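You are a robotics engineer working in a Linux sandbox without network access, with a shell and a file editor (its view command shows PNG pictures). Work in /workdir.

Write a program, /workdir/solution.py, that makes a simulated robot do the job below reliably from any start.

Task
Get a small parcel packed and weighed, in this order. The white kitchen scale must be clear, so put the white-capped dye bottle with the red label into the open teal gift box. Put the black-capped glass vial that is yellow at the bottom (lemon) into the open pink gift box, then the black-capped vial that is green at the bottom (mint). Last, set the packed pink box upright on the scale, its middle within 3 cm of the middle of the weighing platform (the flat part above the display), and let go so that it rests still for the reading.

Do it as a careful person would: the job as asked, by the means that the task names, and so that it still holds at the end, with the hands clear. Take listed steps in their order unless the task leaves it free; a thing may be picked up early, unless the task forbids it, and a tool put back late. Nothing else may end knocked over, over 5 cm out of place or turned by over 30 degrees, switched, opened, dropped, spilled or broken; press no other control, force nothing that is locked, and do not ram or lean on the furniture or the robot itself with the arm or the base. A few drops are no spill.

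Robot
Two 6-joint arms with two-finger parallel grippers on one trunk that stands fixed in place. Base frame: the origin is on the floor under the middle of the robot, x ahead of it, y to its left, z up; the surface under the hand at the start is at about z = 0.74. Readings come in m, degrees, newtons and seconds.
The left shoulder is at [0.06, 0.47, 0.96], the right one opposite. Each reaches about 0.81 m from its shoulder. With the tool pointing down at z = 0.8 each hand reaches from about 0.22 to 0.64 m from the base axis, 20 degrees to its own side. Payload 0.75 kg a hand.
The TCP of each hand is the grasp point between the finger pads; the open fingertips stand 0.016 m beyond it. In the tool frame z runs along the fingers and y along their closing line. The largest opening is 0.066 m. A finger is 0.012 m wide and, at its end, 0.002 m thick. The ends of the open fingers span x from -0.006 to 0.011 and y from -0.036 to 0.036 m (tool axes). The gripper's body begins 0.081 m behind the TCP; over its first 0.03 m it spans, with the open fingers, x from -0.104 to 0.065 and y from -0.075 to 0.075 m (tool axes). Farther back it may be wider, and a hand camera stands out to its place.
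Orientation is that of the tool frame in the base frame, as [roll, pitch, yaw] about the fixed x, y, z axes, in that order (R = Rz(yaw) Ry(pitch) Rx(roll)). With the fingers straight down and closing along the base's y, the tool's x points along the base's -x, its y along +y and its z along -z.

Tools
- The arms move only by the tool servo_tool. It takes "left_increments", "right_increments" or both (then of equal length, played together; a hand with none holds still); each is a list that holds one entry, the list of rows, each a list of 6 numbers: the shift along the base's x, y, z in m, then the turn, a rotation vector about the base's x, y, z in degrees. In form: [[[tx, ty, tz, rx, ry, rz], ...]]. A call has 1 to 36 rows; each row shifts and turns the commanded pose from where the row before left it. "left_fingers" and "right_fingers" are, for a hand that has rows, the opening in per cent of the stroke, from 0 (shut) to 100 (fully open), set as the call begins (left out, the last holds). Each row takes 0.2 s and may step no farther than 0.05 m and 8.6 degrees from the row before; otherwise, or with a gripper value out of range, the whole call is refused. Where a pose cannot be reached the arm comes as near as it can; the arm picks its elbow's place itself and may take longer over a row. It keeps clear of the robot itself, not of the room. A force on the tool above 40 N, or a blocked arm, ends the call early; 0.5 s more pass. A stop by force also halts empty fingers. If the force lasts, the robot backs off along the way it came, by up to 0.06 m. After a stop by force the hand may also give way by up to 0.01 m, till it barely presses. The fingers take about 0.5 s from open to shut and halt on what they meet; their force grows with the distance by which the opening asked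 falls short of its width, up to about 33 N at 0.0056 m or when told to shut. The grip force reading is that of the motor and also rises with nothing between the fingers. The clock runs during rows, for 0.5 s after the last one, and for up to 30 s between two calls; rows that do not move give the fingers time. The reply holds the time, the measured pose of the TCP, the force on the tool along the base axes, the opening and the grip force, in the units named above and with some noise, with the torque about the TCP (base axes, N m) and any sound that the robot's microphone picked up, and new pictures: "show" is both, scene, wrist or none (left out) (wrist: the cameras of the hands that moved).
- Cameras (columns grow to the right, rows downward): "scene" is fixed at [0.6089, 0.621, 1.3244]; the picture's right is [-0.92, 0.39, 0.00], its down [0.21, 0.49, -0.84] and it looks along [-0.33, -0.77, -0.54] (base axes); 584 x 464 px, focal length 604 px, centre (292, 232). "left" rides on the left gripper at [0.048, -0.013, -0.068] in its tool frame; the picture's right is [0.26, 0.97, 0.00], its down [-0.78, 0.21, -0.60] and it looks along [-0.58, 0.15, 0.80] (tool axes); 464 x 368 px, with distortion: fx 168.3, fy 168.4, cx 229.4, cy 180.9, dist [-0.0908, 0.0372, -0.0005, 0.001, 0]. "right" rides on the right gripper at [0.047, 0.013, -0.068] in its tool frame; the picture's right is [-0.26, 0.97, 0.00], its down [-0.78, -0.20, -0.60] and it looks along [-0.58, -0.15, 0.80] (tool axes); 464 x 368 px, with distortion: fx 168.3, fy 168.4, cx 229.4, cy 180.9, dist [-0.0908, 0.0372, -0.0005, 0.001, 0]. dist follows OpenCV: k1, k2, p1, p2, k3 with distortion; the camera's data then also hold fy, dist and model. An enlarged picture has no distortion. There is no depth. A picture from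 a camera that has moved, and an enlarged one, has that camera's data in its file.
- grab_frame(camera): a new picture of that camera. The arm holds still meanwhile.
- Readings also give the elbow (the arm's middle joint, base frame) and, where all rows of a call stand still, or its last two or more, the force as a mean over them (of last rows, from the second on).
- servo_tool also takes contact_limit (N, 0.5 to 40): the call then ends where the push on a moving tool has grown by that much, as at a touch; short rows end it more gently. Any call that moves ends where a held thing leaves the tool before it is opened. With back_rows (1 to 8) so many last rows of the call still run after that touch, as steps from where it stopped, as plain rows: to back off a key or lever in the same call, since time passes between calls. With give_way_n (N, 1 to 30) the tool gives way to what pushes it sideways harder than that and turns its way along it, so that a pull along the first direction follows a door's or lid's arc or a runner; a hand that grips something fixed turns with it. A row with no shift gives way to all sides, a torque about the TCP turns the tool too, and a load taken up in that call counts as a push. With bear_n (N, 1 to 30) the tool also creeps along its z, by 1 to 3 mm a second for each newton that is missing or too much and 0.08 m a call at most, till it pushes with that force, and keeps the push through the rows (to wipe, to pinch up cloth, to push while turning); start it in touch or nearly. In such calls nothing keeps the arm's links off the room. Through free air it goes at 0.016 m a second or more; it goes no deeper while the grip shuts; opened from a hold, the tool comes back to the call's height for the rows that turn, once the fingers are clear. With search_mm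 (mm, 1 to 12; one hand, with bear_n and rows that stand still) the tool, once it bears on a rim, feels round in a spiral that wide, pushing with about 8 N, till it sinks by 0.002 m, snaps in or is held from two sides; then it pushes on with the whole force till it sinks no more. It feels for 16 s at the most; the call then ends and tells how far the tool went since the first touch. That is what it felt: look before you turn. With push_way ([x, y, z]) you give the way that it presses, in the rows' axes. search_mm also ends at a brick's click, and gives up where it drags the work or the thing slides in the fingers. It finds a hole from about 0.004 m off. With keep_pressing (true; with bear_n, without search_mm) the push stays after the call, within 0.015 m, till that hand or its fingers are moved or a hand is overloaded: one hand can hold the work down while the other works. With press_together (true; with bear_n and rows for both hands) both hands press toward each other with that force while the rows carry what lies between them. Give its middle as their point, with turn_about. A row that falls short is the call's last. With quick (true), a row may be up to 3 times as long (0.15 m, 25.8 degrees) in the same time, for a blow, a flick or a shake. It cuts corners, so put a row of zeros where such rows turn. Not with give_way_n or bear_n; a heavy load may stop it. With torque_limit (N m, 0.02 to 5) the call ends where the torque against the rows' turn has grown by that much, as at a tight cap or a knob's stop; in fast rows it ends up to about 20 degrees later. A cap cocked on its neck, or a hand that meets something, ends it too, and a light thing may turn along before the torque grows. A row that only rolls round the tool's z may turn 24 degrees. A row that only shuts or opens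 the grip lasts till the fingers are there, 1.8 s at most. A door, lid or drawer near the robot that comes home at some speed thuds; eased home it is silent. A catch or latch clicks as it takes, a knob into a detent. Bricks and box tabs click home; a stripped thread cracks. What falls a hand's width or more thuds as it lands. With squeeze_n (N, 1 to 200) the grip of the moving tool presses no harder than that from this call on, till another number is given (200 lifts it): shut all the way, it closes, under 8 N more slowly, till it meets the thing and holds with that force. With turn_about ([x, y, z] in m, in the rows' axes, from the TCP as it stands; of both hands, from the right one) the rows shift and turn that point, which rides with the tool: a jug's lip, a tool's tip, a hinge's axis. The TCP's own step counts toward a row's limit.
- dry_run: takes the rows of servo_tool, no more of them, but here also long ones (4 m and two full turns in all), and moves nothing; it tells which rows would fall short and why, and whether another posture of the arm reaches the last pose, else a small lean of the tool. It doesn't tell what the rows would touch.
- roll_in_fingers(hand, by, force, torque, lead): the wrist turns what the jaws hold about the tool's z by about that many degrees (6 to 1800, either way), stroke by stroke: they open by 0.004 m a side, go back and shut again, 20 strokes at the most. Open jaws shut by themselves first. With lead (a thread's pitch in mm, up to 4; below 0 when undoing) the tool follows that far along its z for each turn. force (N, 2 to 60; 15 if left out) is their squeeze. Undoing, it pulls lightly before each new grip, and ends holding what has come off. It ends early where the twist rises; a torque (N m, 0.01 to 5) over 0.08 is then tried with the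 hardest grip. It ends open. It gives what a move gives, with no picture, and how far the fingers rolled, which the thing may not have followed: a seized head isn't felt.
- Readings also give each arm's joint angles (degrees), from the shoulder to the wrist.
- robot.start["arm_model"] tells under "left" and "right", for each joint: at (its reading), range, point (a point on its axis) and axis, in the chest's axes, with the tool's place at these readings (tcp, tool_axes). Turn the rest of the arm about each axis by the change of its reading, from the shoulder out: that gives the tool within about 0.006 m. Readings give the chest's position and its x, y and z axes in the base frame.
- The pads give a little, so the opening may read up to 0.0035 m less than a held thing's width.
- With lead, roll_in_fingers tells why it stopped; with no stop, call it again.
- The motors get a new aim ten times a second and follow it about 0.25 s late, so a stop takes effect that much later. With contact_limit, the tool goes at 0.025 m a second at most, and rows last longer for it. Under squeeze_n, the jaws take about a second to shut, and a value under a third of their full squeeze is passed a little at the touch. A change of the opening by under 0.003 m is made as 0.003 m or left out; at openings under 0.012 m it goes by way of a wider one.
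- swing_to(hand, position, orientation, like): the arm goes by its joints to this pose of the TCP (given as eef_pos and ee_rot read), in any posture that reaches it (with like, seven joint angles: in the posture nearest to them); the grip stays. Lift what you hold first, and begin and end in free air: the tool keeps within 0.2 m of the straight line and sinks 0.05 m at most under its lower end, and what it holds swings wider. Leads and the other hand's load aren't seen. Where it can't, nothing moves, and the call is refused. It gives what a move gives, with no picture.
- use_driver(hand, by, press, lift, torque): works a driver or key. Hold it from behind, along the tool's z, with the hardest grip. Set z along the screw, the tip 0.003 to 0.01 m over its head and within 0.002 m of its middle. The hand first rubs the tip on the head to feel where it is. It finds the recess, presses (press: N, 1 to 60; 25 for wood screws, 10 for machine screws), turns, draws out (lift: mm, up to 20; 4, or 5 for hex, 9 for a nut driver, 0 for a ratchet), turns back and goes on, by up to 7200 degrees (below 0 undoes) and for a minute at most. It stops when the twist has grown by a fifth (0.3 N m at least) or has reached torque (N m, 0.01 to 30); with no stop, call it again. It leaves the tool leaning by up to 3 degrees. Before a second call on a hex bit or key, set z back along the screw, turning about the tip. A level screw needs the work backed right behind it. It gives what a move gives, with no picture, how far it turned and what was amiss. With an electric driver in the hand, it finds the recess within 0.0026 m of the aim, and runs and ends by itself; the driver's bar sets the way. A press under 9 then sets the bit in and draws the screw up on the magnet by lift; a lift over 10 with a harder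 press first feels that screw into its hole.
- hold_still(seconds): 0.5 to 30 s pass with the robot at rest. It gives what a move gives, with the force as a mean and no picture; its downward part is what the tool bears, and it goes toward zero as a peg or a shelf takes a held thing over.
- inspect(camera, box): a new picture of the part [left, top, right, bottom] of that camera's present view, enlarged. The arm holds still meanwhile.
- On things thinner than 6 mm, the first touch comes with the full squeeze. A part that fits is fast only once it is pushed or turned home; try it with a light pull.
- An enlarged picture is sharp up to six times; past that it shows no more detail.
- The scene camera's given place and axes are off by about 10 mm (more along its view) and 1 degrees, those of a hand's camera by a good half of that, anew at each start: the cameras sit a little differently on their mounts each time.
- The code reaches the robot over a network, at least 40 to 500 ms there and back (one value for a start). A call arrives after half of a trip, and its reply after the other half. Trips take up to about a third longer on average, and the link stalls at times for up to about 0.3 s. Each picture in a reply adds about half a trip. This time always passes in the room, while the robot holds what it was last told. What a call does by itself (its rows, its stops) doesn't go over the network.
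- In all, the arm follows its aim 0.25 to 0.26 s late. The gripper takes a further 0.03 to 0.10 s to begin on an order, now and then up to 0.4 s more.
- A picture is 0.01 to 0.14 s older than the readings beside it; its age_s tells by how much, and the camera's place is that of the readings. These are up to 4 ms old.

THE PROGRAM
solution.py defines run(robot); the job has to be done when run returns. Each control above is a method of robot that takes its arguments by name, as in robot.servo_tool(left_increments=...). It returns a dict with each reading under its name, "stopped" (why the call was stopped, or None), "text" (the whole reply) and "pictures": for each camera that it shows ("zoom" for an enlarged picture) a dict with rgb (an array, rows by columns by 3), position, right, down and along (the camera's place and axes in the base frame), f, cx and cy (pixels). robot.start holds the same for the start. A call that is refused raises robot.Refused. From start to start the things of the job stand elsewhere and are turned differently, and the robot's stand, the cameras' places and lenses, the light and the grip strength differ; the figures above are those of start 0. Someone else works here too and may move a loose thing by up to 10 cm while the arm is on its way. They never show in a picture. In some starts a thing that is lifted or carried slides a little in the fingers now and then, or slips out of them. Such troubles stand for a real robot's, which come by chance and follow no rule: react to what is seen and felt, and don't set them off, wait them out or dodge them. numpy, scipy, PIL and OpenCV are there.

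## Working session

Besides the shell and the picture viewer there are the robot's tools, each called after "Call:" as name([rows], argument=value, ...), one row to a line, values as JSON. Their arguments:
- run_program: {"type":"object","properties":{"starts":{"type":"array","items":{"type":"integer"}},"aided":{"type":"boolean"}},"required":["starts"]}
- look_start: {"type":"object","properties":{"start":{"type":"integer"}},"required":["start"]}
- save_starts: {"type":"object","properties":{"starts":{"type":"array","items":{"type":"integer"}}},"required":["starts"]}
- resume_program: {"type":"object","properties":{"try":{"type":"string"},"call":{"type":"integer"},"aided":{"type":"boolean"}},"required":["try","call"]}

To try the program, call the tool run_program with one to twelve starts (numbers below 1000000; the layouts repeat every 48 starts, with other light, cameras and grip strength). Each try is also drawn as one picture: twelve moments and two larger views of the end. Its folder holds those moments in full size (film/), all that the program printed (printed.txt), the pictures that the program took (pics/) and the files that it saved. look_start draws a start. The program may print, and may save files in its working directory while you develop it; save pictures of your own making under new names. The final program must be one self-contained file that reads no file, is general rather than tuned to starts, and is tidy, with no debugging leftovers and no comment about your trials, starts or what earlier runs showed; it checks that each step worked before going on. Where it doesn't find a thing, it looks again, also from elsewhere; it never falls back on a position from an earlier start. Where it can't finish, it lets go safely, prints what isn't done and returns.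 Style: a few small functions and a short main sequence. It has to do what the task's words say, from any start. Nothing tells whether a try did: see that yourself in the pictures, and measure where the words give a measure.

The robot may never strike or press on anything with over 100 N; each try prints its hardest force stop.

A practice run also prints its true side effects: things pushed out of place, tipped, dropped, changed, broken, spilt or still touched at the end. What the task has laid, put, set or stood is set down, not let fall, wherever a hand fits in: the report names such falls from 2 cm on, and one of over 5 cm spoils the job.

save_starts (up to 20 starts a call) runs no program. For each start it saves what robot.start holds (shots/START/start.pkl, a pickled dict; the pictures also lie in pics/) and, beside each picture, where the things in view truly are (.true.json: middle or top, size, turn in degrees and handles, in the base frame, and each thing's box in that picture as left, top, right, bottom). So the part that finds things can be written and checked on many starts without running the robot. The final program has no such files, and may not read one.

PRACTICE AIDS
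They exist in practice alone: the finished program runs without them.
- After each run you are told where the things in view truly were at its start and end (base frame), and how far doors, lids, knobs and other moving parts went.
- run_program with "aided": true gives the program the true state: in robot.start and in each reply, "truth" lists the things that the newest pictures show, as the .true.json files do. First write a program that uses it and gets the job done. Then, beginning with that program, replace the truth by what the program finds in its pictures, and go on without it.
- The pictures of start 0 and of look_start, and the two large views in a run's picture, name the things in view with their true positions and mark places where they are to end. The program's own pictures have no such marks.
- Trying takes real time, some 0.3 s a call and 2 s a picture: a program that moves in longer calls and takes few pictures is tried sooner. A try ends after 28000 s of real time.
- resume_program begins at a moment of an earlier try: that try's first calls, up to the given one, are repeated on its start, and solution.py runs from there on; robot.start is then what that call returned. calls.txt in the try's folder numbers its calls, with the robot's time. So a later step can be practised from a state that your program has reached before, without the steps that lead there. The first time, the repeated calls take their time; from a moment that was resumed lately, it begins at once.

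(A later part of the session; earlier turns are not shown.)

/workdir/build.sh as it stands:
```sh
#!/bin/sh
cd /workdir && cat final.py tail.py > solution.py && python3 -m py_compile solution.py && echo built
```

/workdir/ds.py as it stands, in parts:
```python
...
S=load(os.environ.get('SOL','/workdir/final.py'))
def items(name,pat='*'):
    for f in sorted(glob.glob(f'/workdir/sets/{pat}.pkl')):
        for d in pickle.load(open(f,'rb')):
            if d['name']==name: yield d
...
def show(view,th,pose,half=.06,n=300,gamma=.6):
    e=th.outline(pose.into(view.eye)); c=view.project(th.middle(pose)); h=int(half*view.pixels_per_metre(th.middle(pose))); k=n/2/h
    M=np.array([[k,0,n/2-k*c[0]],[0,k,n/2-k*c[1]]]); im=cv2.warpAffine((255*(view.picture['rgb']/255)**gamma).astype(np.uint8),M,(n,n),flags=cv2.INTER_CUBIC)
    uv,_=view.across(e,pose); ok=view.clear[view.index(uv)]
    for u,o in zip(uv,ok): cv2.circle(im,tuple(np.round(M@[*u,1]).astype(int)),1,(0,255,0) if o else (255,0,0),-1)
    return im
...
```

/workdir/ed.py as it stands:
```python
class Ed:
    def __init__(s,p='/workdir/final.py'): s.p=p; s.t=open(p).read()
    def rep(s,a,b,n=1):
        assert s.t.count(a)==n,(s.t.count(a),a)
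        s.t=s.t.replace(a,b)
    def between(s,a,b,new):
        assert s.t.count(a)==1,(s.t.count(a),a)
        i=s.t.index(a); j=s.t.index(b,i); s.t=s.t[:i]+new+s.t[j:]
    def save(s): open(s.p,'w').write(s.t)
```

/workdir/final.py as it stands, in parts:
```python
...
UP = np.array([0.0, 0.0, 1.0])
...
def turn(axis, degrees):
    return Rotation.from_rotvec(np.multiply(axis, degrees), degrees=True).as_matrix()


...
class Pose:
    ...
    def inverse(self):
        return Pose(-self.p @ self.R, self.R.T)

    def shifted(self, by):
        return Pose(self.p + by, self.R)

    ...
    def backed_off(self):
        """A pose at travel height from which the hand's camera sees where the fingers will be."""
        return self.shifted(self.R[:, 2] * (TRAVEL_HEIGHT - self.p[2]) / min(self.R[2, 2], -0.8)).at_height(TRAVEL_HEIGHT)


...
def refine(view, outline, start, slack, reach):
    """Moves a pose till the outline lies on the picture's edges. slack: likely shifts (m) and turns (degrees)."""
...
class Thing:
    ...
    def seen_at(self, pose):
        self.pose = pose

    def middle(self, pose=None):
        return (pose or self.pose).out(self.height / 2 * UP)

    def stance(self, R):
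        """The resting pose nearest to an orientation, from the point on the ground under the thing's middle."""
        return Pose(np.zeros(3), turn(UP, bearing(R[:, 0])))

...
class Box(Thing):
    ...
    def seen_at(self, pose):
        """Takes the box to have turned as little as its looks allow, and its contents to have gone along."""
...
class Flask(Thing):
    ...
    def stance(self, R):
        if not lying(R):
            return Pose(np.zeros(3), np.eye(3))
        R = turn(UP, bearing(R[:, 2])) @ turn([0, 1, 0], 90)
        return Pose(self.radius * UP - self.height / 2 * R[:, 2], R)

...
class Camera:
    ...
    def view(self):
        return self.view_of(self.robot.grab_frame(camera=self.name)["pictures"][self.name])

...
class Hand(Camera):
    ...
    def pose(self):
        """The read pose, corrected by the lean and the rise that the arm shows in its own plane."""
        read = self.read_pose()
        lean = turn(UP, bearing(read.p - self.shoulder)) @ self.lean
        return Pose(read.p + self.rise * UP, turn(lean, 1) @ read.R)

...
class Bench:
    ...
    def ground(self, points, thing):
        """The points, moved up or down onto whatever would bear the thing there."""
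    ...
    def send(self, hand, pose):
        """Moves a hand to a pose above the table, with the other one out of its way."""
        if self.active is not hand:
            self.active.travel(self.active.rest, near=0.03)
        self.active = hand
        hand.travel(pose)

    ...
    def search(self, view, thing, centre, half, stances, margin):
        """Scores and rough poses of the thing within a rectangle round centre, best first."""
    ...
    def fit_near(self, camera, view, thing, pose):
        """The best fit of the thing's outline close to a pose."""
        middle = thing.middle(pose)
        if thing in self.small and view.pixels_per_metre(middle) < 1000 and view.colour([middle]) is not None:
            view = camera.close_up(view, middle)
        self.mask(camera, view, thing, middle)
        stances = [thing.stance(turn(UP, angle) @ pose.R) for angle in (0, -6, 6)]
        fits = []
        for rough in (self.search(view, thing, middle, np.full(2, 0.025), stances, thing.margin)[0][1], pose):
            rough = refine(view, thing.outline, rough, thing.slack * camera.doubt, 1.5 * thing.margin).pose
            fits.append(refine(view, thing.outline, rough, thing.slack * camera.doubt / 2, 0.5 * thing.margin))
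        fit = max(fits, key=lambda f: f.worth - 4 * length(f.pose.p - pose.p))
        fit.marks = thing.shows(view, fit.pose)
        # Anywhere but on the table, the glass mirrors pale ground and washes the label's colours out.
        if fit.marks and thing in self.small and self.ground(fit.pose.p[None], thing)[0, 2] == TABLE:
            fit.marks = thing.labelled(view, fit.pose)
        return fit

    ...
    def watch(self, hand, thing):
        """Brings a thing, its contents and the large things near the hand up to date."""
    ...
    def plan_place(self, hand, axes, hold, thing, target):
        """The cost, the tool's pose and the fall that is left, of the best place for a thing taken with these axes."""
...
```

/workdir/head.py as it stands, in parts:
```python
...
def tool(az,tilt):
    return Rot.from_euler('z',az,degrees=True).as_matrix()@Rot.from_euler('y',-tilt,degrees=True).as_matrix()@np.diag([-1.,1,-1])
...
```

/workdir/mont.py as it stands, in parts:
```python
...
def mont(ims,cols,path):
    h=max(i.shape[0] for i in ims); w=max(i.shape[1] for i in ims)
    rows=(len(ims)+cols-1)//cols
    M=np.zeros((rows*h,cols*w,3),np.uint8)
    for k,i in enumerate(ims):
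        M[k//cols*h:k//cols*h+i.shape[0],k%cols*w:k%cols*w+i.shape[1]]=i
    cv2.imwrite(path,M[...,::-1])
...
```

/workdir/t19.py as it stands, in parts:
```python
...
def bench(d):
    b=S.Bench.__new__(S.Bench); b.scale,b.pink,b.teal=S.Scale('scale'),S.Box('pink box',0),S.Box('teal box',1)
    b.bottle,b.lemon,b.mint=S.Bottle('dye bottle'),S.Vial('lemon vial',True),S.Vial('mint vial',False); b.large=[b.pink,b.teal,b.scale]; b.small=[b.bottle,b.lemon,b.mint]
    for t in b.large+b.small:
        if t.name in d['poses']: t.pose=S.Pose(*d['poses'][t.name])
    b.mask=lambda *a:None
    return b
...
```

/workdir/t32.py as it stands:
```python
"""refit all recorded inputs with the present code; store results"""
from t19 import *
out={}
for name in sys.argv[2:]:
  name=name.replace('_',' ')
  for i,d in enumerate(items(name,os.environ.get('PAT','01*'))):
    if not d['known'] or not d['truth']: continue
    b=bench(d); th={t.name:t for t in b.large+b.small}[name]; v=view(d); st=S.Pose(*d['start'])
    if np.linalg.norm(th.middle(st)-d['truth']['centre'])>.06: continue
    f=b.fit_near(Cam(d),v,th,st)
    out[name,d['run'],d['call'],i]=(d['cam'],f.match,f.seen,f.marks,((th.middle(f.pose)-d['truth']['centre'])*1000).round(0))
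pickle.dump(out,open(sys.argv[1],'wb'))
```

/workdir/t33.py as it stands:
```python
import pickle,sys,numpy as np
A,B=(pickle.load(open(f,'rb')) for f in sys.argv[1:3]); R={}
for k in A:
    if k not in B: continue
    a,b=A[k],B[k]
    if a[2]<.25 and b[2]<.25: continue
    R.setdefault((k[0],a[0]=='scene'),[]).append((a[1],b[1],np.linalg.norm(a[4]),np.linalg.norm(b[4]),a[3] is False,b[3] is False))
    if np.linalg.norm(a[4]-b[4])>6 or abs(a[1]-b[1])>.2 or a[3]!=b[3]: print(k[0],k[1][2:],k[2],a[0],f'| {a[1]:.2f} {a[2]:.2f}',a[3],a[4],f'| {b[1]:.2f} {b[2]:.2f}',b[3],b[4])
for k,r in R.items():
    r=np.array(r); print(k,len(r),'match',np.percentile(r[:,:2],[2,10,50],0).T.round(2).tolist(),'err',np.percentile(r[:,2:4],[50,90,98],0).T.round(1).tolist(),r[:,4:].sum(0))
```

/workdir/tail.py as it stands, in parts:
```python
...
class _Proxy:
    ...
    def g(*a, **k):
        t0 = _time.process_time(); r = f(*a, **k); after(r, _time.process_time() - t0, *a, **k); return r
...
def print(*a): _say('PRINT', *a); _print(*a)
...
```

```bash
cd /workdir && grep -n "^\[7[0-9]\]\|^\[8[0-2]\]" runs/011_start3/dev.txt | cut -c1-170 | head -40; python3 - <<'E'
from t19 import *
ims=[]
for d in items('mint vial','011_start3'):
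    if d['call']==78:
        b=bench(d); th=b.mint; v=view(d); st=S.Pose(*d['start']); print((th.middle(st)-d['truth']['centre'])*1000, d['doubt'])
        ims.append(show(v,th,st,.04))
        r=b.search(v,th,th.middle(st),np.full(2,.025),[th.stance(st.R)],th.margin)[0][1]
        for rough in (r,st):
            f=S.refine(v,th.outline,rough,th.slack*d['doubt'],1.5*th.margin); g=S.refine(v,th.outline,f.pose,th.slack*d['doubt']/2,.5*th.margin)
            print(f.match,((th.middle(f.pose)-d['truth']['centre'])*1000).round(),g.match,((th.middle(g.pose)-d['truth']['centre'])*1000).round(),g.spread.round(4),np.degrees(g.pose.R[:2,2]).round(1))
            ims.append(show(v,th,g.pose,.04))
mont(ims,3,'v/w.png')
E
```

```text
149:[70]   mv l [  0.    0.  171.1] 0d  -> [324.9 -55.7 937.5] F [-1.  1. -9.] gap 0.0381 t82 
150:[71]   mv l [ 8.2 51.7  5.5] 2d  -> [335.4  -8.3 954.4] F [ 14. -20.   2.] gap 0.0381 t83 
151:[72]  fit left pink box m0.92 s0.70 None [ 0.33  -0.023  0.739] err [ 1.  1. -1.] tilt [0.4 0.6] yaw82
152:[72] SPOT left pink box m0.92 s0.70 [ 0.33  -0.023  0.739] [ 1.  1. -1.]
153:[73]  fit left lemon vial m0.85 s1.00 True [ 0.325 -0.06   0.737] err [ 1. -2. -6.] tilt [0.5 0.9] yaw-50
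154:[73] SPOT left lemon vial m0.85 s1.00 [ 0.325 -0.06   0.737] [ 1. -2. -6.]
155:[73] PLAN mint vial right head24 tilt8 0.9s
156:[74]   mv l [-135.4  408.3   48.6] 100d  -> [ 199.7  398.9 1027.7] F [10. -5.  4.] gap 0.0381 t88 
157:[75]   mv r [200.8 158.9 -66. ] 25d  -> [ 397.5 -238.9  934.1] F [-12.  -9.  -2.] gap 0.066 t91 
158:[76]   mv r [0. 0. 0.] 0d 66.66666666666666 -> [ 398.8 -237.7  934.1] F [-13.  -9.  -2.] gap 0.044 t92 
159:[77]  fit right pink box m0.79 s0.39 True [ 0.339 -0.022  0.739] err [11.  2. -1.] tilt [0.4 0.5] yaw80
160:[77] SPOT right pink box m0.79 s0.39 [ 0.339 -0.022  0.739] [11.  2. -1.]
161:[78]  fit right mint vial m1.00 s1.00 True [ 0.421 -0.231  0.736] err [ 2. -1. -2.] tilt [0.7 0.3] yaw-0
162:[78] SPOT right mint vial m1.00 s1.00 [ 0.421 -0.231  0.736] [ 2. -1. -2.]
163:[78] PLAN mint vial right head24 tilt8 0.8s
164:[79]   mv r [25.   7.3  7.3] 1d  -> [ 422.9 -229.4  942.6] F [-13.  -8.  -5.] gap 0.044 t94 
165:[80]   mv r [  0.9  -1.  -78.1] 0d  -> [ 426.4 -230.   870.4] F [2. 2. 6.] gap 0.044 t95 
166:[81]  fit right mint vial m0.98 s1.00 None [ 0.421 -0.229  0.737] err [ 1.  0. -1.] tilt [ 0.2 -0.4] yaw-0
167:[81] SPOT right mint vial m0.98 s1.00 [ 0.421 -0.229  0.737] [ 1.  0. -1.]
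168:[82]   mv r [ -3.3   1.1 -39.8] 1d  -> [ 426.2 -230.5  830.2] F [3. 2. 7.] gap 0.044 t96 
[  1.37909542   2.0398452  -14.84780293] 1
0.9998889187207589 [ 2. -1. -2.] 0.9996876281041366 [ 2. -1. -3.] [5.0000e-04 3.0000e-04 1.5000e-03 3.5330e-01 4.2360e-01 3.9902e+00] [0.9 0.2]
0.970004673143064 [  5.   0. -13.] 0.9715127818344758 [  5.   0. -12.] [5.0000e-04 4.0000e-04 1.6000e-03 4.0400e-01 4.2410e-01 3.9491e+00] [2.  0.2]
```

View /workdir/v/w.png

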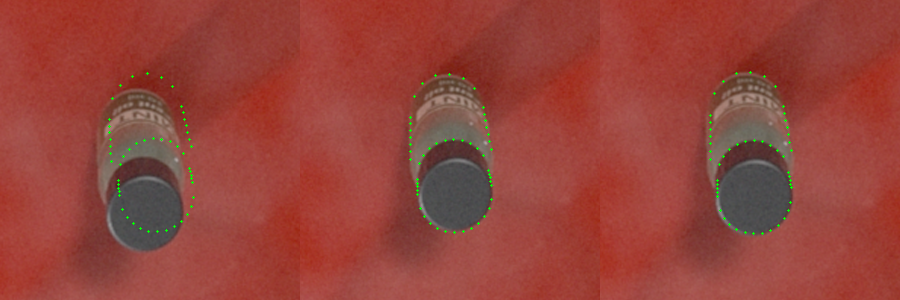

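```bash
cd /workdir && python3 - <<'E'
from ed import Ed
e=Ed()
e.rep('''        """The best fit of the thing's outline close to a pose."""
        middle = thing.middle(pose)
''','''        """The best fit of the thing's outline at rest close to a pose, or under it."""
        foot = self.ground(thing.middle(pose)[None], thing)[0]
        pose = thing.stance(pose.R).shifted(foot)
        middle = thing.middle(pose)
''')
e.save()
E
(python3 t32.py /tmp/c.pk pink_box teal_box scale &  python3 t32.py /tmp/f.pk dye_bottle lemon_vial mint_vial; wait); python3 t33.py /tmp/e.pk /tmp/f.pk;  python3 t33.py /tmp/a.pk /tmp/c.pk
```

```text
lemon vial 0_start0 91 scene | 0.99 0.35 None [-0. -3. -1.] | 1.00 0.35 None [2. 4. 3.]
lemon vial 0_start36 85 scene | 0.62 0.71 None [-4. -6. -3.] | 0.61 0.71 None [ 6. -0.  7.]
lemon vial 1_start24 90 right | 0.92 0.31 None [ 7.  3. -3.] | 0.93 0.29 None [6. 1. 3.]
mint vial 0_start0 96 right | 0.46 1.00 False [ 2. -4.  3.] | 0.91 1.00 True [7. 5. 1.]
mint vial 0_start1 287 scene | 1.00 0.63 None [ -5. -10.  -1.] | 1.00 0.63 None [ -8. -15.  -4.]
mint vial 1_start17 76 right | 0.98 1.00 True [ 1. -5. -0.] | 0.97 1.00 None [ 2. -5. -1.]
mint vial 1_start19 89 right | 0.98 1.00 True [ 2.  1. -3.] | 0.97 1.00 None [ 2.  1. -2.]
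('dye bottle', False) 84 match [[0.71, 0.77, 0.83], [0.72, 0.76, 0.85]] err [[8.2, 10.7, 14.7], [8.1, 10.8, 14.7]] [0. 0.]
('dye bottle', True) 1 match [[0.93, 0.93, 0.93], [0.93, 0.93, 0.93]] err [[10.5, 10.5, 10.5], [10.2, 10.2, 10.2]] [0. 0.]
('lemon vial', False) 108 match [[0.79, 0.91, 0.98], [0.8, 0.91, 0.98]] err [[5.9, 11.1, 12.8], [5.4, 10.7, 12.7]] [0. 0.]
('lemon vial', True) 7 match [[0.64, 0.7, 0.99], [0.63, 0.7, 0.99]] err [[6.6, 11.4, 14.2], [6.6, 12.3, 14.4]] [0. 0.]
('mint vial', False) 73 match [[0.6, 0.88, 0.98], [0.81, 0.89, 0.97]] err [[5.1, 7.9, 10.6], [4.7, 7.5, 10.7]] [1. 0.]
('mint vial', True) 3 match [[0.68, 0.72, 0.91], [0.69, 0.73, 0.92]] err [[8.1, 10.6, 11.1], [7.9, 15.5, 17.1]] [0. 0.]
pink box 0_start19 86 right | 0.58 0.42 True [ 1.  6. -3.] | 0.55 0.41 True [3. 2. 2.]
pink box 0_start19 101 right | 0.43 0.41 None [ 2.  7. -3.] | 0.54 0.43 None [-0.  0. -3.]
pink box 0_start5 204 right | 0.79 0.40 None [-4.  1.  6.] | 0.54 0.33 None [-4.  1. -3.]
pink box 0_start7 22 left | 0.80 0.30 True [-14.   7.  -5.] | 0.93 0.30 True [-12.  13.  -2.]
pink box 1_start26 17 left | 0.77 0.31 True [ 22. -40.  -1.] | 0.94 0.31 True [ 21. -33.   2.]
pink box 1_start26 179 left | 0.59 0.88 True [ 2. -1.  0.] | 0.84 0.88 True [ 1. -3.  2.]
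pink box 1_start26 182 left | 0.60 0.49 None [ 10. -25.   1.] | 1.00 0.39 None [  1. -10.  11.]
pink box 1_start26 184 left | 0.78 0.44 None [  7. -24.  -0.] | 1.00 0.41 None [  0. -12.  11.]
pink box 1_start7 12 left | 0.77 0.31 True [-10.   5. -10.] | 0.98 0.31 True [ -9.   2. -11.]
pink box 1_start7 12 left | 0.80 0.31 True [-13.  -0.  -9.] | 0.94 0.30 True [-16.  13.   0.]
pink box 1_start7 43 left | 0.77 0.34 None [-7.  1. -9.] | 0.88 0.33 None [-8. 10. -2.]
pink box 1_start7 123 right | 0.56 0.54 None [16.  4.  6.] | 0.78 0.52 None [16.  4.  7.]
teal box 0_start0 54 left | 0.62 0.37 True [3. 2. 0.] | 0.40 0.37 True [ 5.  3. -1.]
teal box 0_start1 81 left | 0.84 0.80 None [ 3. -5.  4.] | 0.83 0.80 True [ 2. -5.  3.]
teal box 0_start18 13 left | 0.68 0.52 True [-16.  16.  -4.] | 0.73 0.52 True [ -2.  12. -16.]
teal box 0_start36 23 left | 0.66 0.51 True [ 8. -7.  0.] | 0.66 0.51 True [15. -6. -1.]
teal box 1_start26 17 left | 0.54 0.57 True [-1.  9. -7.] | 0.52 0.61 True [-11.  13.  -0.]
teal box 1_start26 23 left | 0.65 0.53 True [-4. 16. -5.] | 0.69 0.49 True [-11.  14.  -0.]
teal box 1_start4 12 left | 0.71 0.43 True [10. -4. 13.] | 0.78 0.41 True [20. -5.  6.]
teal box 1_start4 42 left | 0.84 0.84 None [ 0. -3. -1.] | 0.77 0.84 True [ 0. -4. -1.]
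teal box 1_start7 47 left | 0.63 0.32 True [10. -2. 10.] | 0.69 0.39 True [23.  5.  1.]
teal box 1_start9 24 left | 0.57 0.51 True [-10. -16. -12.] | 0.32 0.47 True [-10. -16.   4.]
teal box 1_start9 138 left | 0.99 0.44 True [ -0. -13.  -2.] | 1.00 0.42 None [ -1. -14.  -0.]
scale 1_start3 9 right | 0.89 0.46 True [15.  5.  1.] | 0.53 0.32 False [-21.   9.  -0.]
('pink box', False) 312 match [[0.56, 0.71, 0.88], [0.56, 0.73, 0.91]] err [[6.1, 14.0, 19.5], [5.9, 14.3, 18.7]] [0. 0.]
('pink box', True) 29 match [[0.76, 0.79, 0.89], [0.79, 0.81, 0.91]] err [[10.7, 14.2, 17.2], [10.7, 15.7, 17.3]] [0. 0.]
('teal box', False) 205 match [[0.54, 0.62, 0.8], [0.52, 0.62, 0.8]] err [[10.0, 16.3, 23.6], [9.9, 17.1, 23.4]] [1. 1.]
('teal box', True) 5 match [[0.75, 0.77, 0.8], [0.76, 0.77, 0.81]] err [[9.6, 12.0, 12.6], [9.5, 11.8, 13.1]] [0. 0.]
('scale', False) 178 match [[0.81, 0.88, 0.97], [0.78, 0.88, 0.96]] err [[7.1, 15.5, 23.4], [7.1, 15.6, 24.6]] [3. 4.]
('scale', True) 26 match [[0.85, 0.93, 0.97], [0.83, 0.92, 0.98]] err [[9.0, 13.8, 14.2], [9.5, 13.7, 14.2]] [0. 0.]
```

```bash
cd /workdir && python3 - <<'E'
from ed import Ed
e=Ed()
e.rep('''        stances = [thing.stance(turn(UP, angle) @ pose.R) for angle in (0, -6, 6)]
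''','''        stances = [thing.stance(turn(UP, angle) @ pose.R).shifted(rise * thing.margin * UP)
                   for angle in (0, -6, 6) for rise in (0, -1, 1)]
''')
e.save()
E
(python3 t32.py /tmp/d.pk pink_box teal_box scale &  python3 t32.py /tmp/g.pk dye_bottle lemon_vial mint_vial; wait); python3 t33.py /tmp/f.pk /tmp/g.pk;  python3 t33.py /tmp/c.pk /tmp/d.pk
```

```text
('dye bottle', False) 84 match [[0.72, 0.76, 0.85], [0.72, 0.76, 0.85]] err [[8.1, 10.8, 14.7], [7.9, 10.8, 14.7]] [0. 0.]
('dye bottle', True) 1 match [[0.93, 0.93, 0.93], [0.93, 0.93, 0.93]] err [[10.2, 10.2, 10.2], [10.0, 10.0, 10.0]] [0. 0.]
('lemon vial', False) 108 match [[0.8, 0.91, 0.98], [0.79, 0.91, 0.98]] err [[5.4, 10.7, 12.7], [5.8, 11.1, 12.9]] [0. 0.]
('lemon vial', True) 7 match [[0.63, 0.7, 0.99], [0.63, 0.7, 0.99]] err [[6.6, 12.3, 14.4], [8.1, 13.3, 15.3]] [0. 0.]
('mint vial', False) 73 match [[0.81, 0.89, 0.97], [0.86, 0.89, 0.97]] err [[4.7, 7.5, 10.7], [4.7, 7.9, 10.9]] [0. 0.]
('mint vial', True) 3 match [[0.69, 0.73, 0.92], [0.69, 0.73, 0.91]] err [[7.9, 15.5, 17.1], [8.4, 12.9, 13.8]] [0. 0.]
pink box 0_start5 204 right | 0.54 0.33 None [-4.  1. -3.] | 0.75 0.39 None [-4.  1. 10.]
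pink box 1_start10 96 right | 0.70 0.50 True [-5. -7.  2.] | 0.71 0.50 True [-5. -2. -5.]
pink box 1_start17 75 right | 0.89 0.35 True [-6. -9.  3.] | 0.86 0.39 True [-5. -4. -4.]
pink box 1_start17 136 scene | 0.91 0.60 True [8. 9. 7.] | 0.93 0.60 True [6. 8. 0.]
pink box 1_start19 60 right | 0.60 0.38 None [ 1.  0. -2.] | 0.58 0.39 None [ 4. 11. -2.]
pink box 1_start24 45 right | 1.00 0.30 None [-5.  1. -1.] | 0.98 0.31 None [-1. -1. -6.]
pink box 1_start3 112 left | 0.99 0.82 None [-0.  3.  0.] | 0.98 0.84 None [ 4.  3. -5.]
pink box 1_start6 72 right | 0.80 0.38 True [ 4.  2. -1.] | 0.81 0.39 True [ 8.  6. -6.]
pink box 1_start6 136 left | 0.50 0.68 None [1. 8. 4.] | 0.87 0.54 None [-14.  24.  25.]
pink box 1_start6 138 left | 0.50 0.61 None [1. 8. 3.] | 0.86 0.52 None [-12.  22.  20.]
pink box 1_start6 140 left | 0.33 0.45 None [3. 8. 4.] | 0.77 0.34 None [-14.  18.  12.]
pink box 1_start7 12 left | 0.94 0.30 True [-16.  13.   0.] | 0.95 0.31 True [-15.   6.  -7.]
pink box 1_start7 43 left | 0.88 0.33 None [-8. 10. -2.] | 1.00 0.33 None [-8.  4. -9.]
teal box 0_start36 13 left | 0.72 0.72 True [ 0. -5. -0.] | 0.73 0.72 True [ 7. -7. -4.]
teal box 1_start26 17 left | 0.58 0.53 True [-1.  4. -9.] | 0.71 0.56 True [-26.   7.  13.]
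teal box 1_start9 24 left | 0.32 0.47 True [-10. -16.   4.] | 0.57 0.53 True [-11.  -7. -11.]
teal box 1_start9 138 left | 1.00 0.42 None [ -1. -14.  -0.] | 1.00 0.44 True [  3. -14.  -3.]
scale 0_start19 180 right | 1.00 0.28 True [12. -1. -2.] | 1.00 0.29 True [11. -2.  4.]
scale 1_start17 118 scene | 0.97 0.39 None [8. 9. 1.] | 0.99 0.39 None [ 7.  6. -6.]
scale 1_start6 84 right | 0.89 0.45 True [ 2. -5.  0.] | 0.89 0.46 True [ 1.  1. -7.]
scale 1_start6 169 left | 0.73 0.21 None [-2. 10. -0.] | 0.60 0.25 False [ 8. 10. -0.]
scale 1_start7 9 right | 0.94 0.41 True [ -6. -27. -10.] | 0.94 0.41 True [ -6. -23. -15.]
scale 1_start9 91 right | 0.95 0.49 True [16. -9.  1.] | 0.95 0.50 True [15. -5. -6.]
('pink box', False) 312 match [[0.56, 0.73, 0.91], [0.6, 0.75, 0.91]] err [[5.9, 14.3, 18.7], [6.3, 14.5, 25.0]] [0. 0.]
('pink box', True) 29 match [[0.79, 0.81, 0.91], [0.79, 0.81, 0.91]] err [[10.7, 15.7, 17.3], [10.5, 16.2, 17.3]] [0. 0.]
('teal box', False) 205 match [[0.52, 0.62, 0.8], [0.54, 0.63, 0.79]] err [[9.9, 17.1, 23.4], [10.3, 17.1, 22.5]] [1. 1.]
('teal box', True) 5 match [[0.76, 0.77, 0.81], [0.76, 0.77, 0.81]] err [[9.5, 11.8, 13.1], [9.5, 11.8, 13.1]] [0. 0.]
('scale', False) 179 match [[0.76, 0.88, 0.96], [0.77, 0.88, 0.96]] err [[7.1, 15.5, 24.6], [7.1, 15.5, 24.2]] [4. 5.]
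('scale', True) 26 match [[0.83, 0.92, 0.98], [0.84, 0.93, 0.98]] err [[9.5, 13.7, 14.2], [10.0, 13.5, 14.1]] [0. 0.]
```

```bash
cd /workdir && python3 - <<'E'
from ed import Ed
e=Ed()
e.rep('''        stances = [thing.stance(turn(UP, angle) @ pose.R).shifted(rise * thing.margin * UP)
                   for angle in (0, -6, 6) for rise in (0, -1, 1)]
''','''        stances = [thing.stance(turn(UP, angle) @ pose.R) for angle in (0, -6, 6)]
''')
e.rep('''        foot = self.ground(thing.middle(pose)[None], thing)[0]
        pose = thing.stance(pose.R).shifted(foot)
''','''        rest = thing.stance(pose.R).shifted(self.ground(thing.middle(pose)[None], thing)[0])
        pose = rest.shifted(np.clip((pose.p - rest.p)[2], -thing.margin, thing.margin) * UP)
''')
e.save()
E
(python3 t32.py /tmp/d.pk pink_box teal_box scale &  python3 t32.py /tmp/g.pk dye_bottle lemon_vial mint_vial; wait); python3 t33.py /tmp/e.pk /tmp/g.pk;  python3 t33.py /tmp/a.pk /tmp/d.pk
```

```text
lemon vial 0_start36 85 scene | 0.62 0.71 None [-4. -6. -3.] | 0.62 0.71 None [ 3. -1.  5.]
mint vial 0_start0 96 right | 0.46 1.00 False [ 2. -4.  3.] | 0.91 1.00 True [7. 5. 1.]
mint vial 0_start1 287 scene | 1.00 0.63 None [ -5. -10.  -1.] | 1.00 0.63 None [ -8. -15.  -4.]
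mint vial 1_start17 76 right | 0.98 1.00 True [ 1. -5. -0.] | 0.97 1.00 None [ 2. -5. -1.]
mint vial 1_start19 89 right | 0.98 1.00 True [ 2.  1. -3.] | 0.97 1.00 None [ 2.  1. -2.]
('dye bottle', False) 84 match [[0.71, 0.77, 0.83], [0.72, 0.76, 0.85]] err [[8.2, 10.7, 14.7], [8.0, 10.7, 14.4]] [0. 0.]
('dye bottle', True) 1 match [[0.93, 0.93, 0.93], [0.93, 0.93, 0.93]] err [[10.5, 10.5, 10.5], [10.2, 10.2, 10.2]] [0. 0.]
('lemon vial', False) 108 match [[0.79, 0.91, 0.98], [0.83, 0.91, 0.98]] err [[5.9, 11.1, 12.8], [5.4, 10.9, 12.7]] [0. 0.]
('lemon vial', True) 7 match [[0.64, 0.7, 0.99], [0.63, 0.71, 0.99]] err [[6.6, 11.4, 14.2], [6.0, 9.9, 13.9]] [0. 0.]
('mint vial', False) 73 match [[0.6, 0.88, 0.98], [0.86, 0.89, 0.97]] err [[5.1, 7.9, 10.6], [4.7, 7.8, 10.6]] [1. 0.]
('mint vial', True) 3 match [[0.68, 0.72, 0.91], [0.69, 0.73, 0.92]] err [[8.1, 10.6, 11.1], [7.9, 15.5, 17.1]] [0. 0.]
pink box 0_start19 101 right | 0.43 0.41 None [ 2.  7. -3.] | 0.54 0.43 None [-0.  0. -3.]
pink box 0_start5 204 right | 0.79 0.40 None [-4.  1.  6.] | 0.54 0.33 None [-4.  1. -3.]
pink box 0_start7 22 left | 0.82 0.30 True [-9.  9. -5.] | 0.94 0.29 True [ -9.   2. -13.]
pink box 1_start26 17 left | 0.77 0.31 True [ 22. -40.  -1.] | 0.94 0.31 True [ 21. -33.   2.]
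pink box 1_start26 179 left | 0.59 0.88 True [ 2. -1.  0.] | 0.84 0.88 True [ 1. -3.  2.]
pink box 1_start26 182 left | 0.60 0.49 None [ 10. -25.   1.] | 1.00 0.39 None [  1. -10.  11.]
pink box 1_start26 184 left | 0.78 0.44 None [  7. -24.  -0.] | 1.00 0.41 None [  0. -12.  11.]
pink box 1_start7 12 left | 0.77 0.31 True [-10.   5. -10.] | 0.98 0.31 True [ -8.  -1. -14.]
pink box 1_start7 12 left | 0.80 0.31 True [-13.  -0.  -9.] | 0.94 0.31 True [-13.   6.  -6.]
pink box 1_start7 43 left | 0.77 0.34 None [-7.  1. -9.] | 1.00 0.33 None [ -8.   3. -10.]
pink box 1_start7 123 right | 0.56 0.54 None [16.  4.  6.] | 0.64 0.60 None [25.  5.  7.]
teal box 0_start0 54 left | 0.62 0.37 True [3. 2. 0.] | 0.40 0.37 True [ 4.  3. -0.]
teal box 0_start1 81 left | 0.84 0.80 None [ 3. -5.  4.] | 0.83 0.80 True [ 2. -5.  3.]
teal box 0_start18 13 left | 0.68 0.52 True [-16.  16.  -4.] | 0.72 0.54 True [ -3.  12. -15.]
teal box 0_start36 23 left | 0.66 0.51 True [ 8. -7.  0.] | 0.66 0.51 True [15. -6. -1.]
teal box 1_start26 17 left | 0.53 0.55 True [-1.  5. -9.] | 0.51 0.61 True [-14.   7.  -1.]
teal box 1_start26 17 left | 0.54 0.57 True [-1.  9. -7.] | 0.57 0.61 True [-8. 13. -5.]
teal box 1_start4 12 left | 0.71 0.43 True [10. -4. 13.] | 0.78 0.41 True [20. -5.  6.]
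teal box 1_start4 42 left | 0.84 0.84 None [ 0. -3. -1.] | 0.77 0.84 True [ 0. -4. -1.]
teal box 1_start7 47 left | 0.63 0.32 True [10. -2. 10.] | 0.69 0.39 True [23.  5.  1.]
teal box 1_start9 138 left | 0.99 0.44 True [ -0. -13.  -2.] | 1.00 0.42 None [ -0. -14.  -1.]
scale 1_start3 9 right | 0.89 0.46 True [15.  5.  1.] | 0.48 0.32 False [-20.  -6.   9.]
('pink box', False) 312 match [[0.56, 0.71, 0.88], [0.55, 0.71, 0.91]] err [[6.1, 14.0, 19.5], [6.0, 14.4, 18.8]] [0. 0.]
('pink box', True) 29 match [[0.76, 0.79, 0.89], [0.79, 0.81, 0.91]] err [[10.7, 14.2, 17.2], [10.7, 14.3, 16.3]] [0. 0.]
('teal box', False) 205 match [[0.54, 0.62, 0.8], [0.54, 0.62, 0.8]] err [[10.0, 16.3, 23.6], [10.0, 17.3, 23.5]] [1. 1.]
('teal box', True) 5 match [[0.75, 0.77, 0.8], [0.76, 0.77, 0.81]] err [[9.6, 12.0, 12.6], [9.5, 11.9, 13.2]] [0. 0.]
('scale', False) 178 match [[0.81, 0.88, 0.97], [0.77, 0.88, 0.96]] err [[7.1, 15.5, 23.4], [7.1, 15.4, 24.6]] [3. 4.]
('scale', True) 26 match [[0.85, 0.93, 0.97], [0.84, 0.92, 0.98]] err [[9.0, 13.8, 14.2], [9.4, 13.7, 14.5]] [0. 0.]
```

```bash
cd /workdir && python3 t34.py pink_box:011_start7:123 pink_box:010_start5:204 pink_box:011_start6:136 pink_box:011_start6:140
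```

```text
(no output)
```

View /workdir/v/w.png

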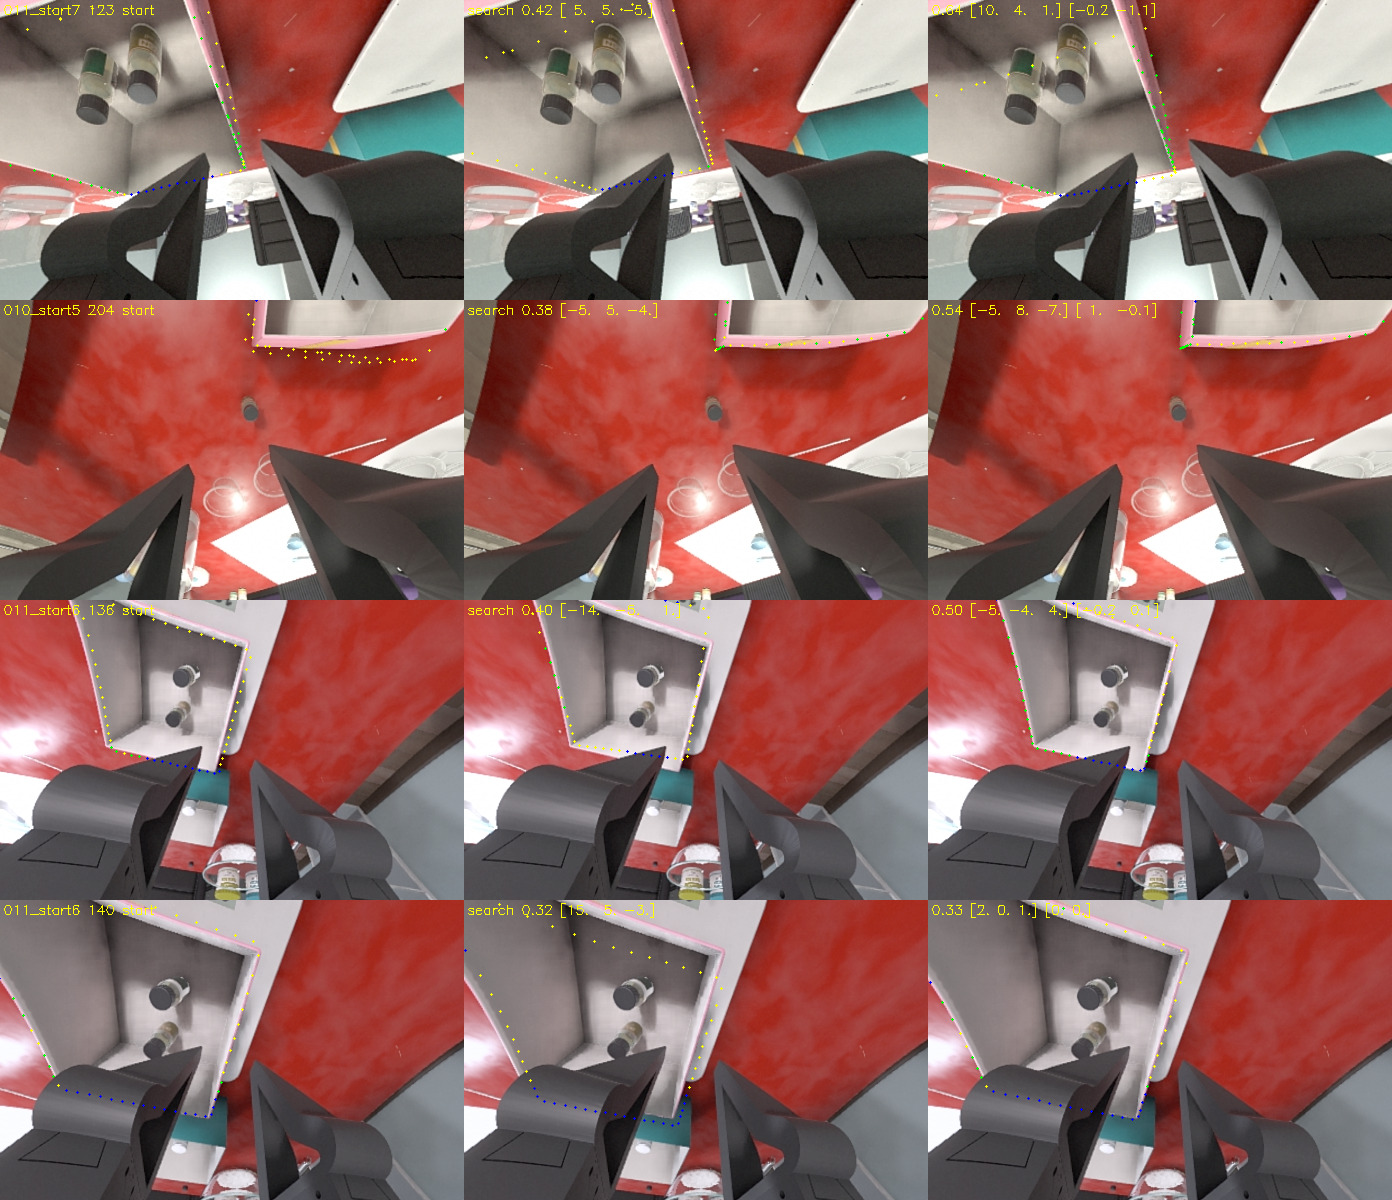

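```bash
cd /workdir && python3 - <<'E'
from ed import Ed
e=Ed()
e.rep('''            if fit.match > 0.45 and fit.seen > 0.25 and fit.marks is not False:
''','''            if fit.match > 0.45 and fit.seen > 0.2 and fit.marks is not False:
''')
e.rep('''        if best:
            thing.seen_at(best.pose)
        return best
''','''        # From as far off as the scene camera, clutter may pass for a poor fit of a small thing.
        if best and (best.match > 0.78 or camera is not self.scene or thing in self.large):
            thing.seen_at(best.pose)
            return best
''')
e.rep('''        for other in self.large:
            if other not in (thing, hand.load) and hand.faces''','''        for other in self.large if thing in self.small else (self.pink, self.teal):
            if other not in (thing, hand.load) and hand.faces''')
e.rep('''        """The hand, the point on the thing and the tool's orientation with which to take it to the target."""''',
'''        """The hand, the point on the thing and the tool's orientation to take it with, and the tool's pose at the target."""''')
e.rep('''                cost += self.plan_place(hand, tool.R, tool.inverse() * thing.pose, thing, target)[0]
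                if cost < least:
                    least, plan = cost, (hand, point, tool.R)
''','''                more, goal, _ = self.plan_place(hand, tool.R, tool.inverse() * thing.pose, thing, target)
                if cost + more < least:
                    least, plan = cost + more, (hand, point, tool.R, goal)
''')
e.rep('''    hand, point, R = bench.plan(thing, target, bench.hands)
''','''    hand, point, R, goal = bench.plan(thing, target, bench.hands)
    if thing in bench.large:  # once held, it blocks the camera's view of the target
        bench.send(hand, goal.backed_off())
        bench.watch(hand, target)
''')
e.rep('''    hand, point, R = bench.plan(thing, target, [hand])
''','''    hand, point, R, _ = bench.plan(thing, target, [hand])
''')
e.rep('''            if target is self.scale:
                cost += 0.2 * np.sin''','''            if target is self.scale:  # a box that stands askew reaches toward the button
                cost += 0.3 * np.sin''')
e.save()
E
./build.sh; cat t26.py; cat stats.py
```

```text
built
# rough-search rank on all start scenes
from ds import *; import sys
from stats import truth,named
class R0:
    def __init__(s,st): s.start=st
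res={}
for st in range(int(sys.argv[1]),48,2):
    start=pickle.load(open(f'shots/{st}/start.pkl','rb')); b=S.Bench(R0(start)); N=named(truth(st)); b.scene.close_up=lambda v,m:v
    v=S.View(start['pictures']['scene'],b.scene.correction()); line=f'{st} '
    for k in('pink','teal','scale'):
        th=getattr(b,k); f=b.spot(b.scene,v,th)
        line+=f'{k} '+(f'{f.match:.2f} {np.linalg.norm(th.middle()-N[k]["centre"])*1000:.0f}'+(f' y{S.bearing(f.pose.R[:,0]):.0f}' if k=='scale' else '') if f else 'NONE')+' | '
    for k in('bottle','lemon','mint'):
        th=getattr(b,k); b.mask(b.scene,v,th); stn,m=next(th.searches()); r=b.search(v,th,S.WORK_MIDDLE,S.WORK_HALF,stn,m)
        uv=v.project(np.array(N[k]['centre'])); i=[i for i,(sc,p) in enumerate(r) if np.linalg.norm(v.project(th.middle(p))-uv)<24]
        wrong=[sc for sc,p in r if all(np.linalg.norm(v.project(th.middle(p))-v.project(np.array(N[o]['centre'])))>24 for o in(['bottle'] if k=='bottle' else ['lemon','mint']))]
        line+=f'{k} '+(f'#{i[0]} {r[i[0]][0]:.2f}' if i else 'NONE')+f'/{wrong[0]:.2f}'+('' if v.clear[v.index(uv)] else ' hid')+' | '
    print(line,flush=True)
from ov import *
import json
def truth(s):
    th={}
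    for c in ['scene','left','right']:
        for t in json.load(open(f'shots/{s}/pics/000_{c}.true.json'))['things']:
            th[(t['name'],tuple(t.get('centre',t.get('top'))))]=t
    return list(th.values())
def named(T):
    b=sorted([t for t in T if t['name']=='gift box'],key=lambda t:t['centre'][0])
    d={t['name']:t for t in T}
    return dict(pink=b[0],teal=b[-1],scale=d.get('kitchen scale'),bottle=d.get('red dye bottle'),lemon=d.get('lemon scent vial'),mint=d.get('mint scent vial'))
if __name__=='__main__':
  S={k:[] for k in['pink','teal','scale','table','inside']}
  for s in range(48):
    c=pickle.load(open(f'shots/{s}/start.pkl','rb'))['pictures']['scene']; N=named(truth(s)); im=cv2.blur(c['rgb'],(3,3)).astype(float)
    def add(k,P):
        uv=np.round(proj(c,P)).astype(int); ok=(uv>=0).all(1)&(uv[:,0]<584)&(uv[:,1]<464)
        if ok.sum()>0: S[k].append(np.median(im[uv[ok,1],uv[ok,0]],0))
    for k in('pink','teal'):
        t=N[k]; C=np.array(t['centre'])
        for i in range(4):
            a=np.radians(t['yaw']+90*i); n=np.array([np.cos(a),np.sin(a),0]); u=np.array([-n[1],n[0],0])
            d=c['position']-C-n*.065
            if n@d/np.linalg.norm(d)>0.35: add(k,[C+n*.065+u*j+[0,0,z] for j in(-.035,-.025,.025,.035) for z in(-.01,0,.01)])
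        add('inside',[C+[x,y,.048] for x in(-.03,0,.03) for y in(-.03,0,.03)])
    C=np.array(N['scale']['centre']); add('scale',[C+[x,y,.009] for x in(-.04,0,.06) for y in(-.05,.05)])
    C=np.array(N['lemon']['centre'])
    for o in([.04,-.06],[.03,-.1],[.06,-.03]): add('table',[C+[o[0],o[1],-.028]])
  for k,v in S.items():
    v=np.array(v)+6; a=np.log(v[:,0]/v[:,1]); b=np.log(v[:,2]/v[:,1]); L=v.max(1)
    q=[0,5,25,50,75,95,100]
    print(k,len(v),'a',np.percentile(a,q).round(2),'b',np.percentile(b,q).round(2),'L',np.percentile(L,q).round(0))
  # scatter
  M=np.full((600,900,3),255,np.uint8)
  for k,col in zip(S,[(255,0,255),(0,150,150),(0,0,0),(255,0,0),(128,128,128)]):
    for v in np.array(S[k])+6: cv2.circle(M,(int(400+200*np.log(v[0]/v[1])),int(300-500*np.log(v[2]/v[1]))),2,col,-1)
  cv2.imwrite('v/w.png',M[...,::-1])
```

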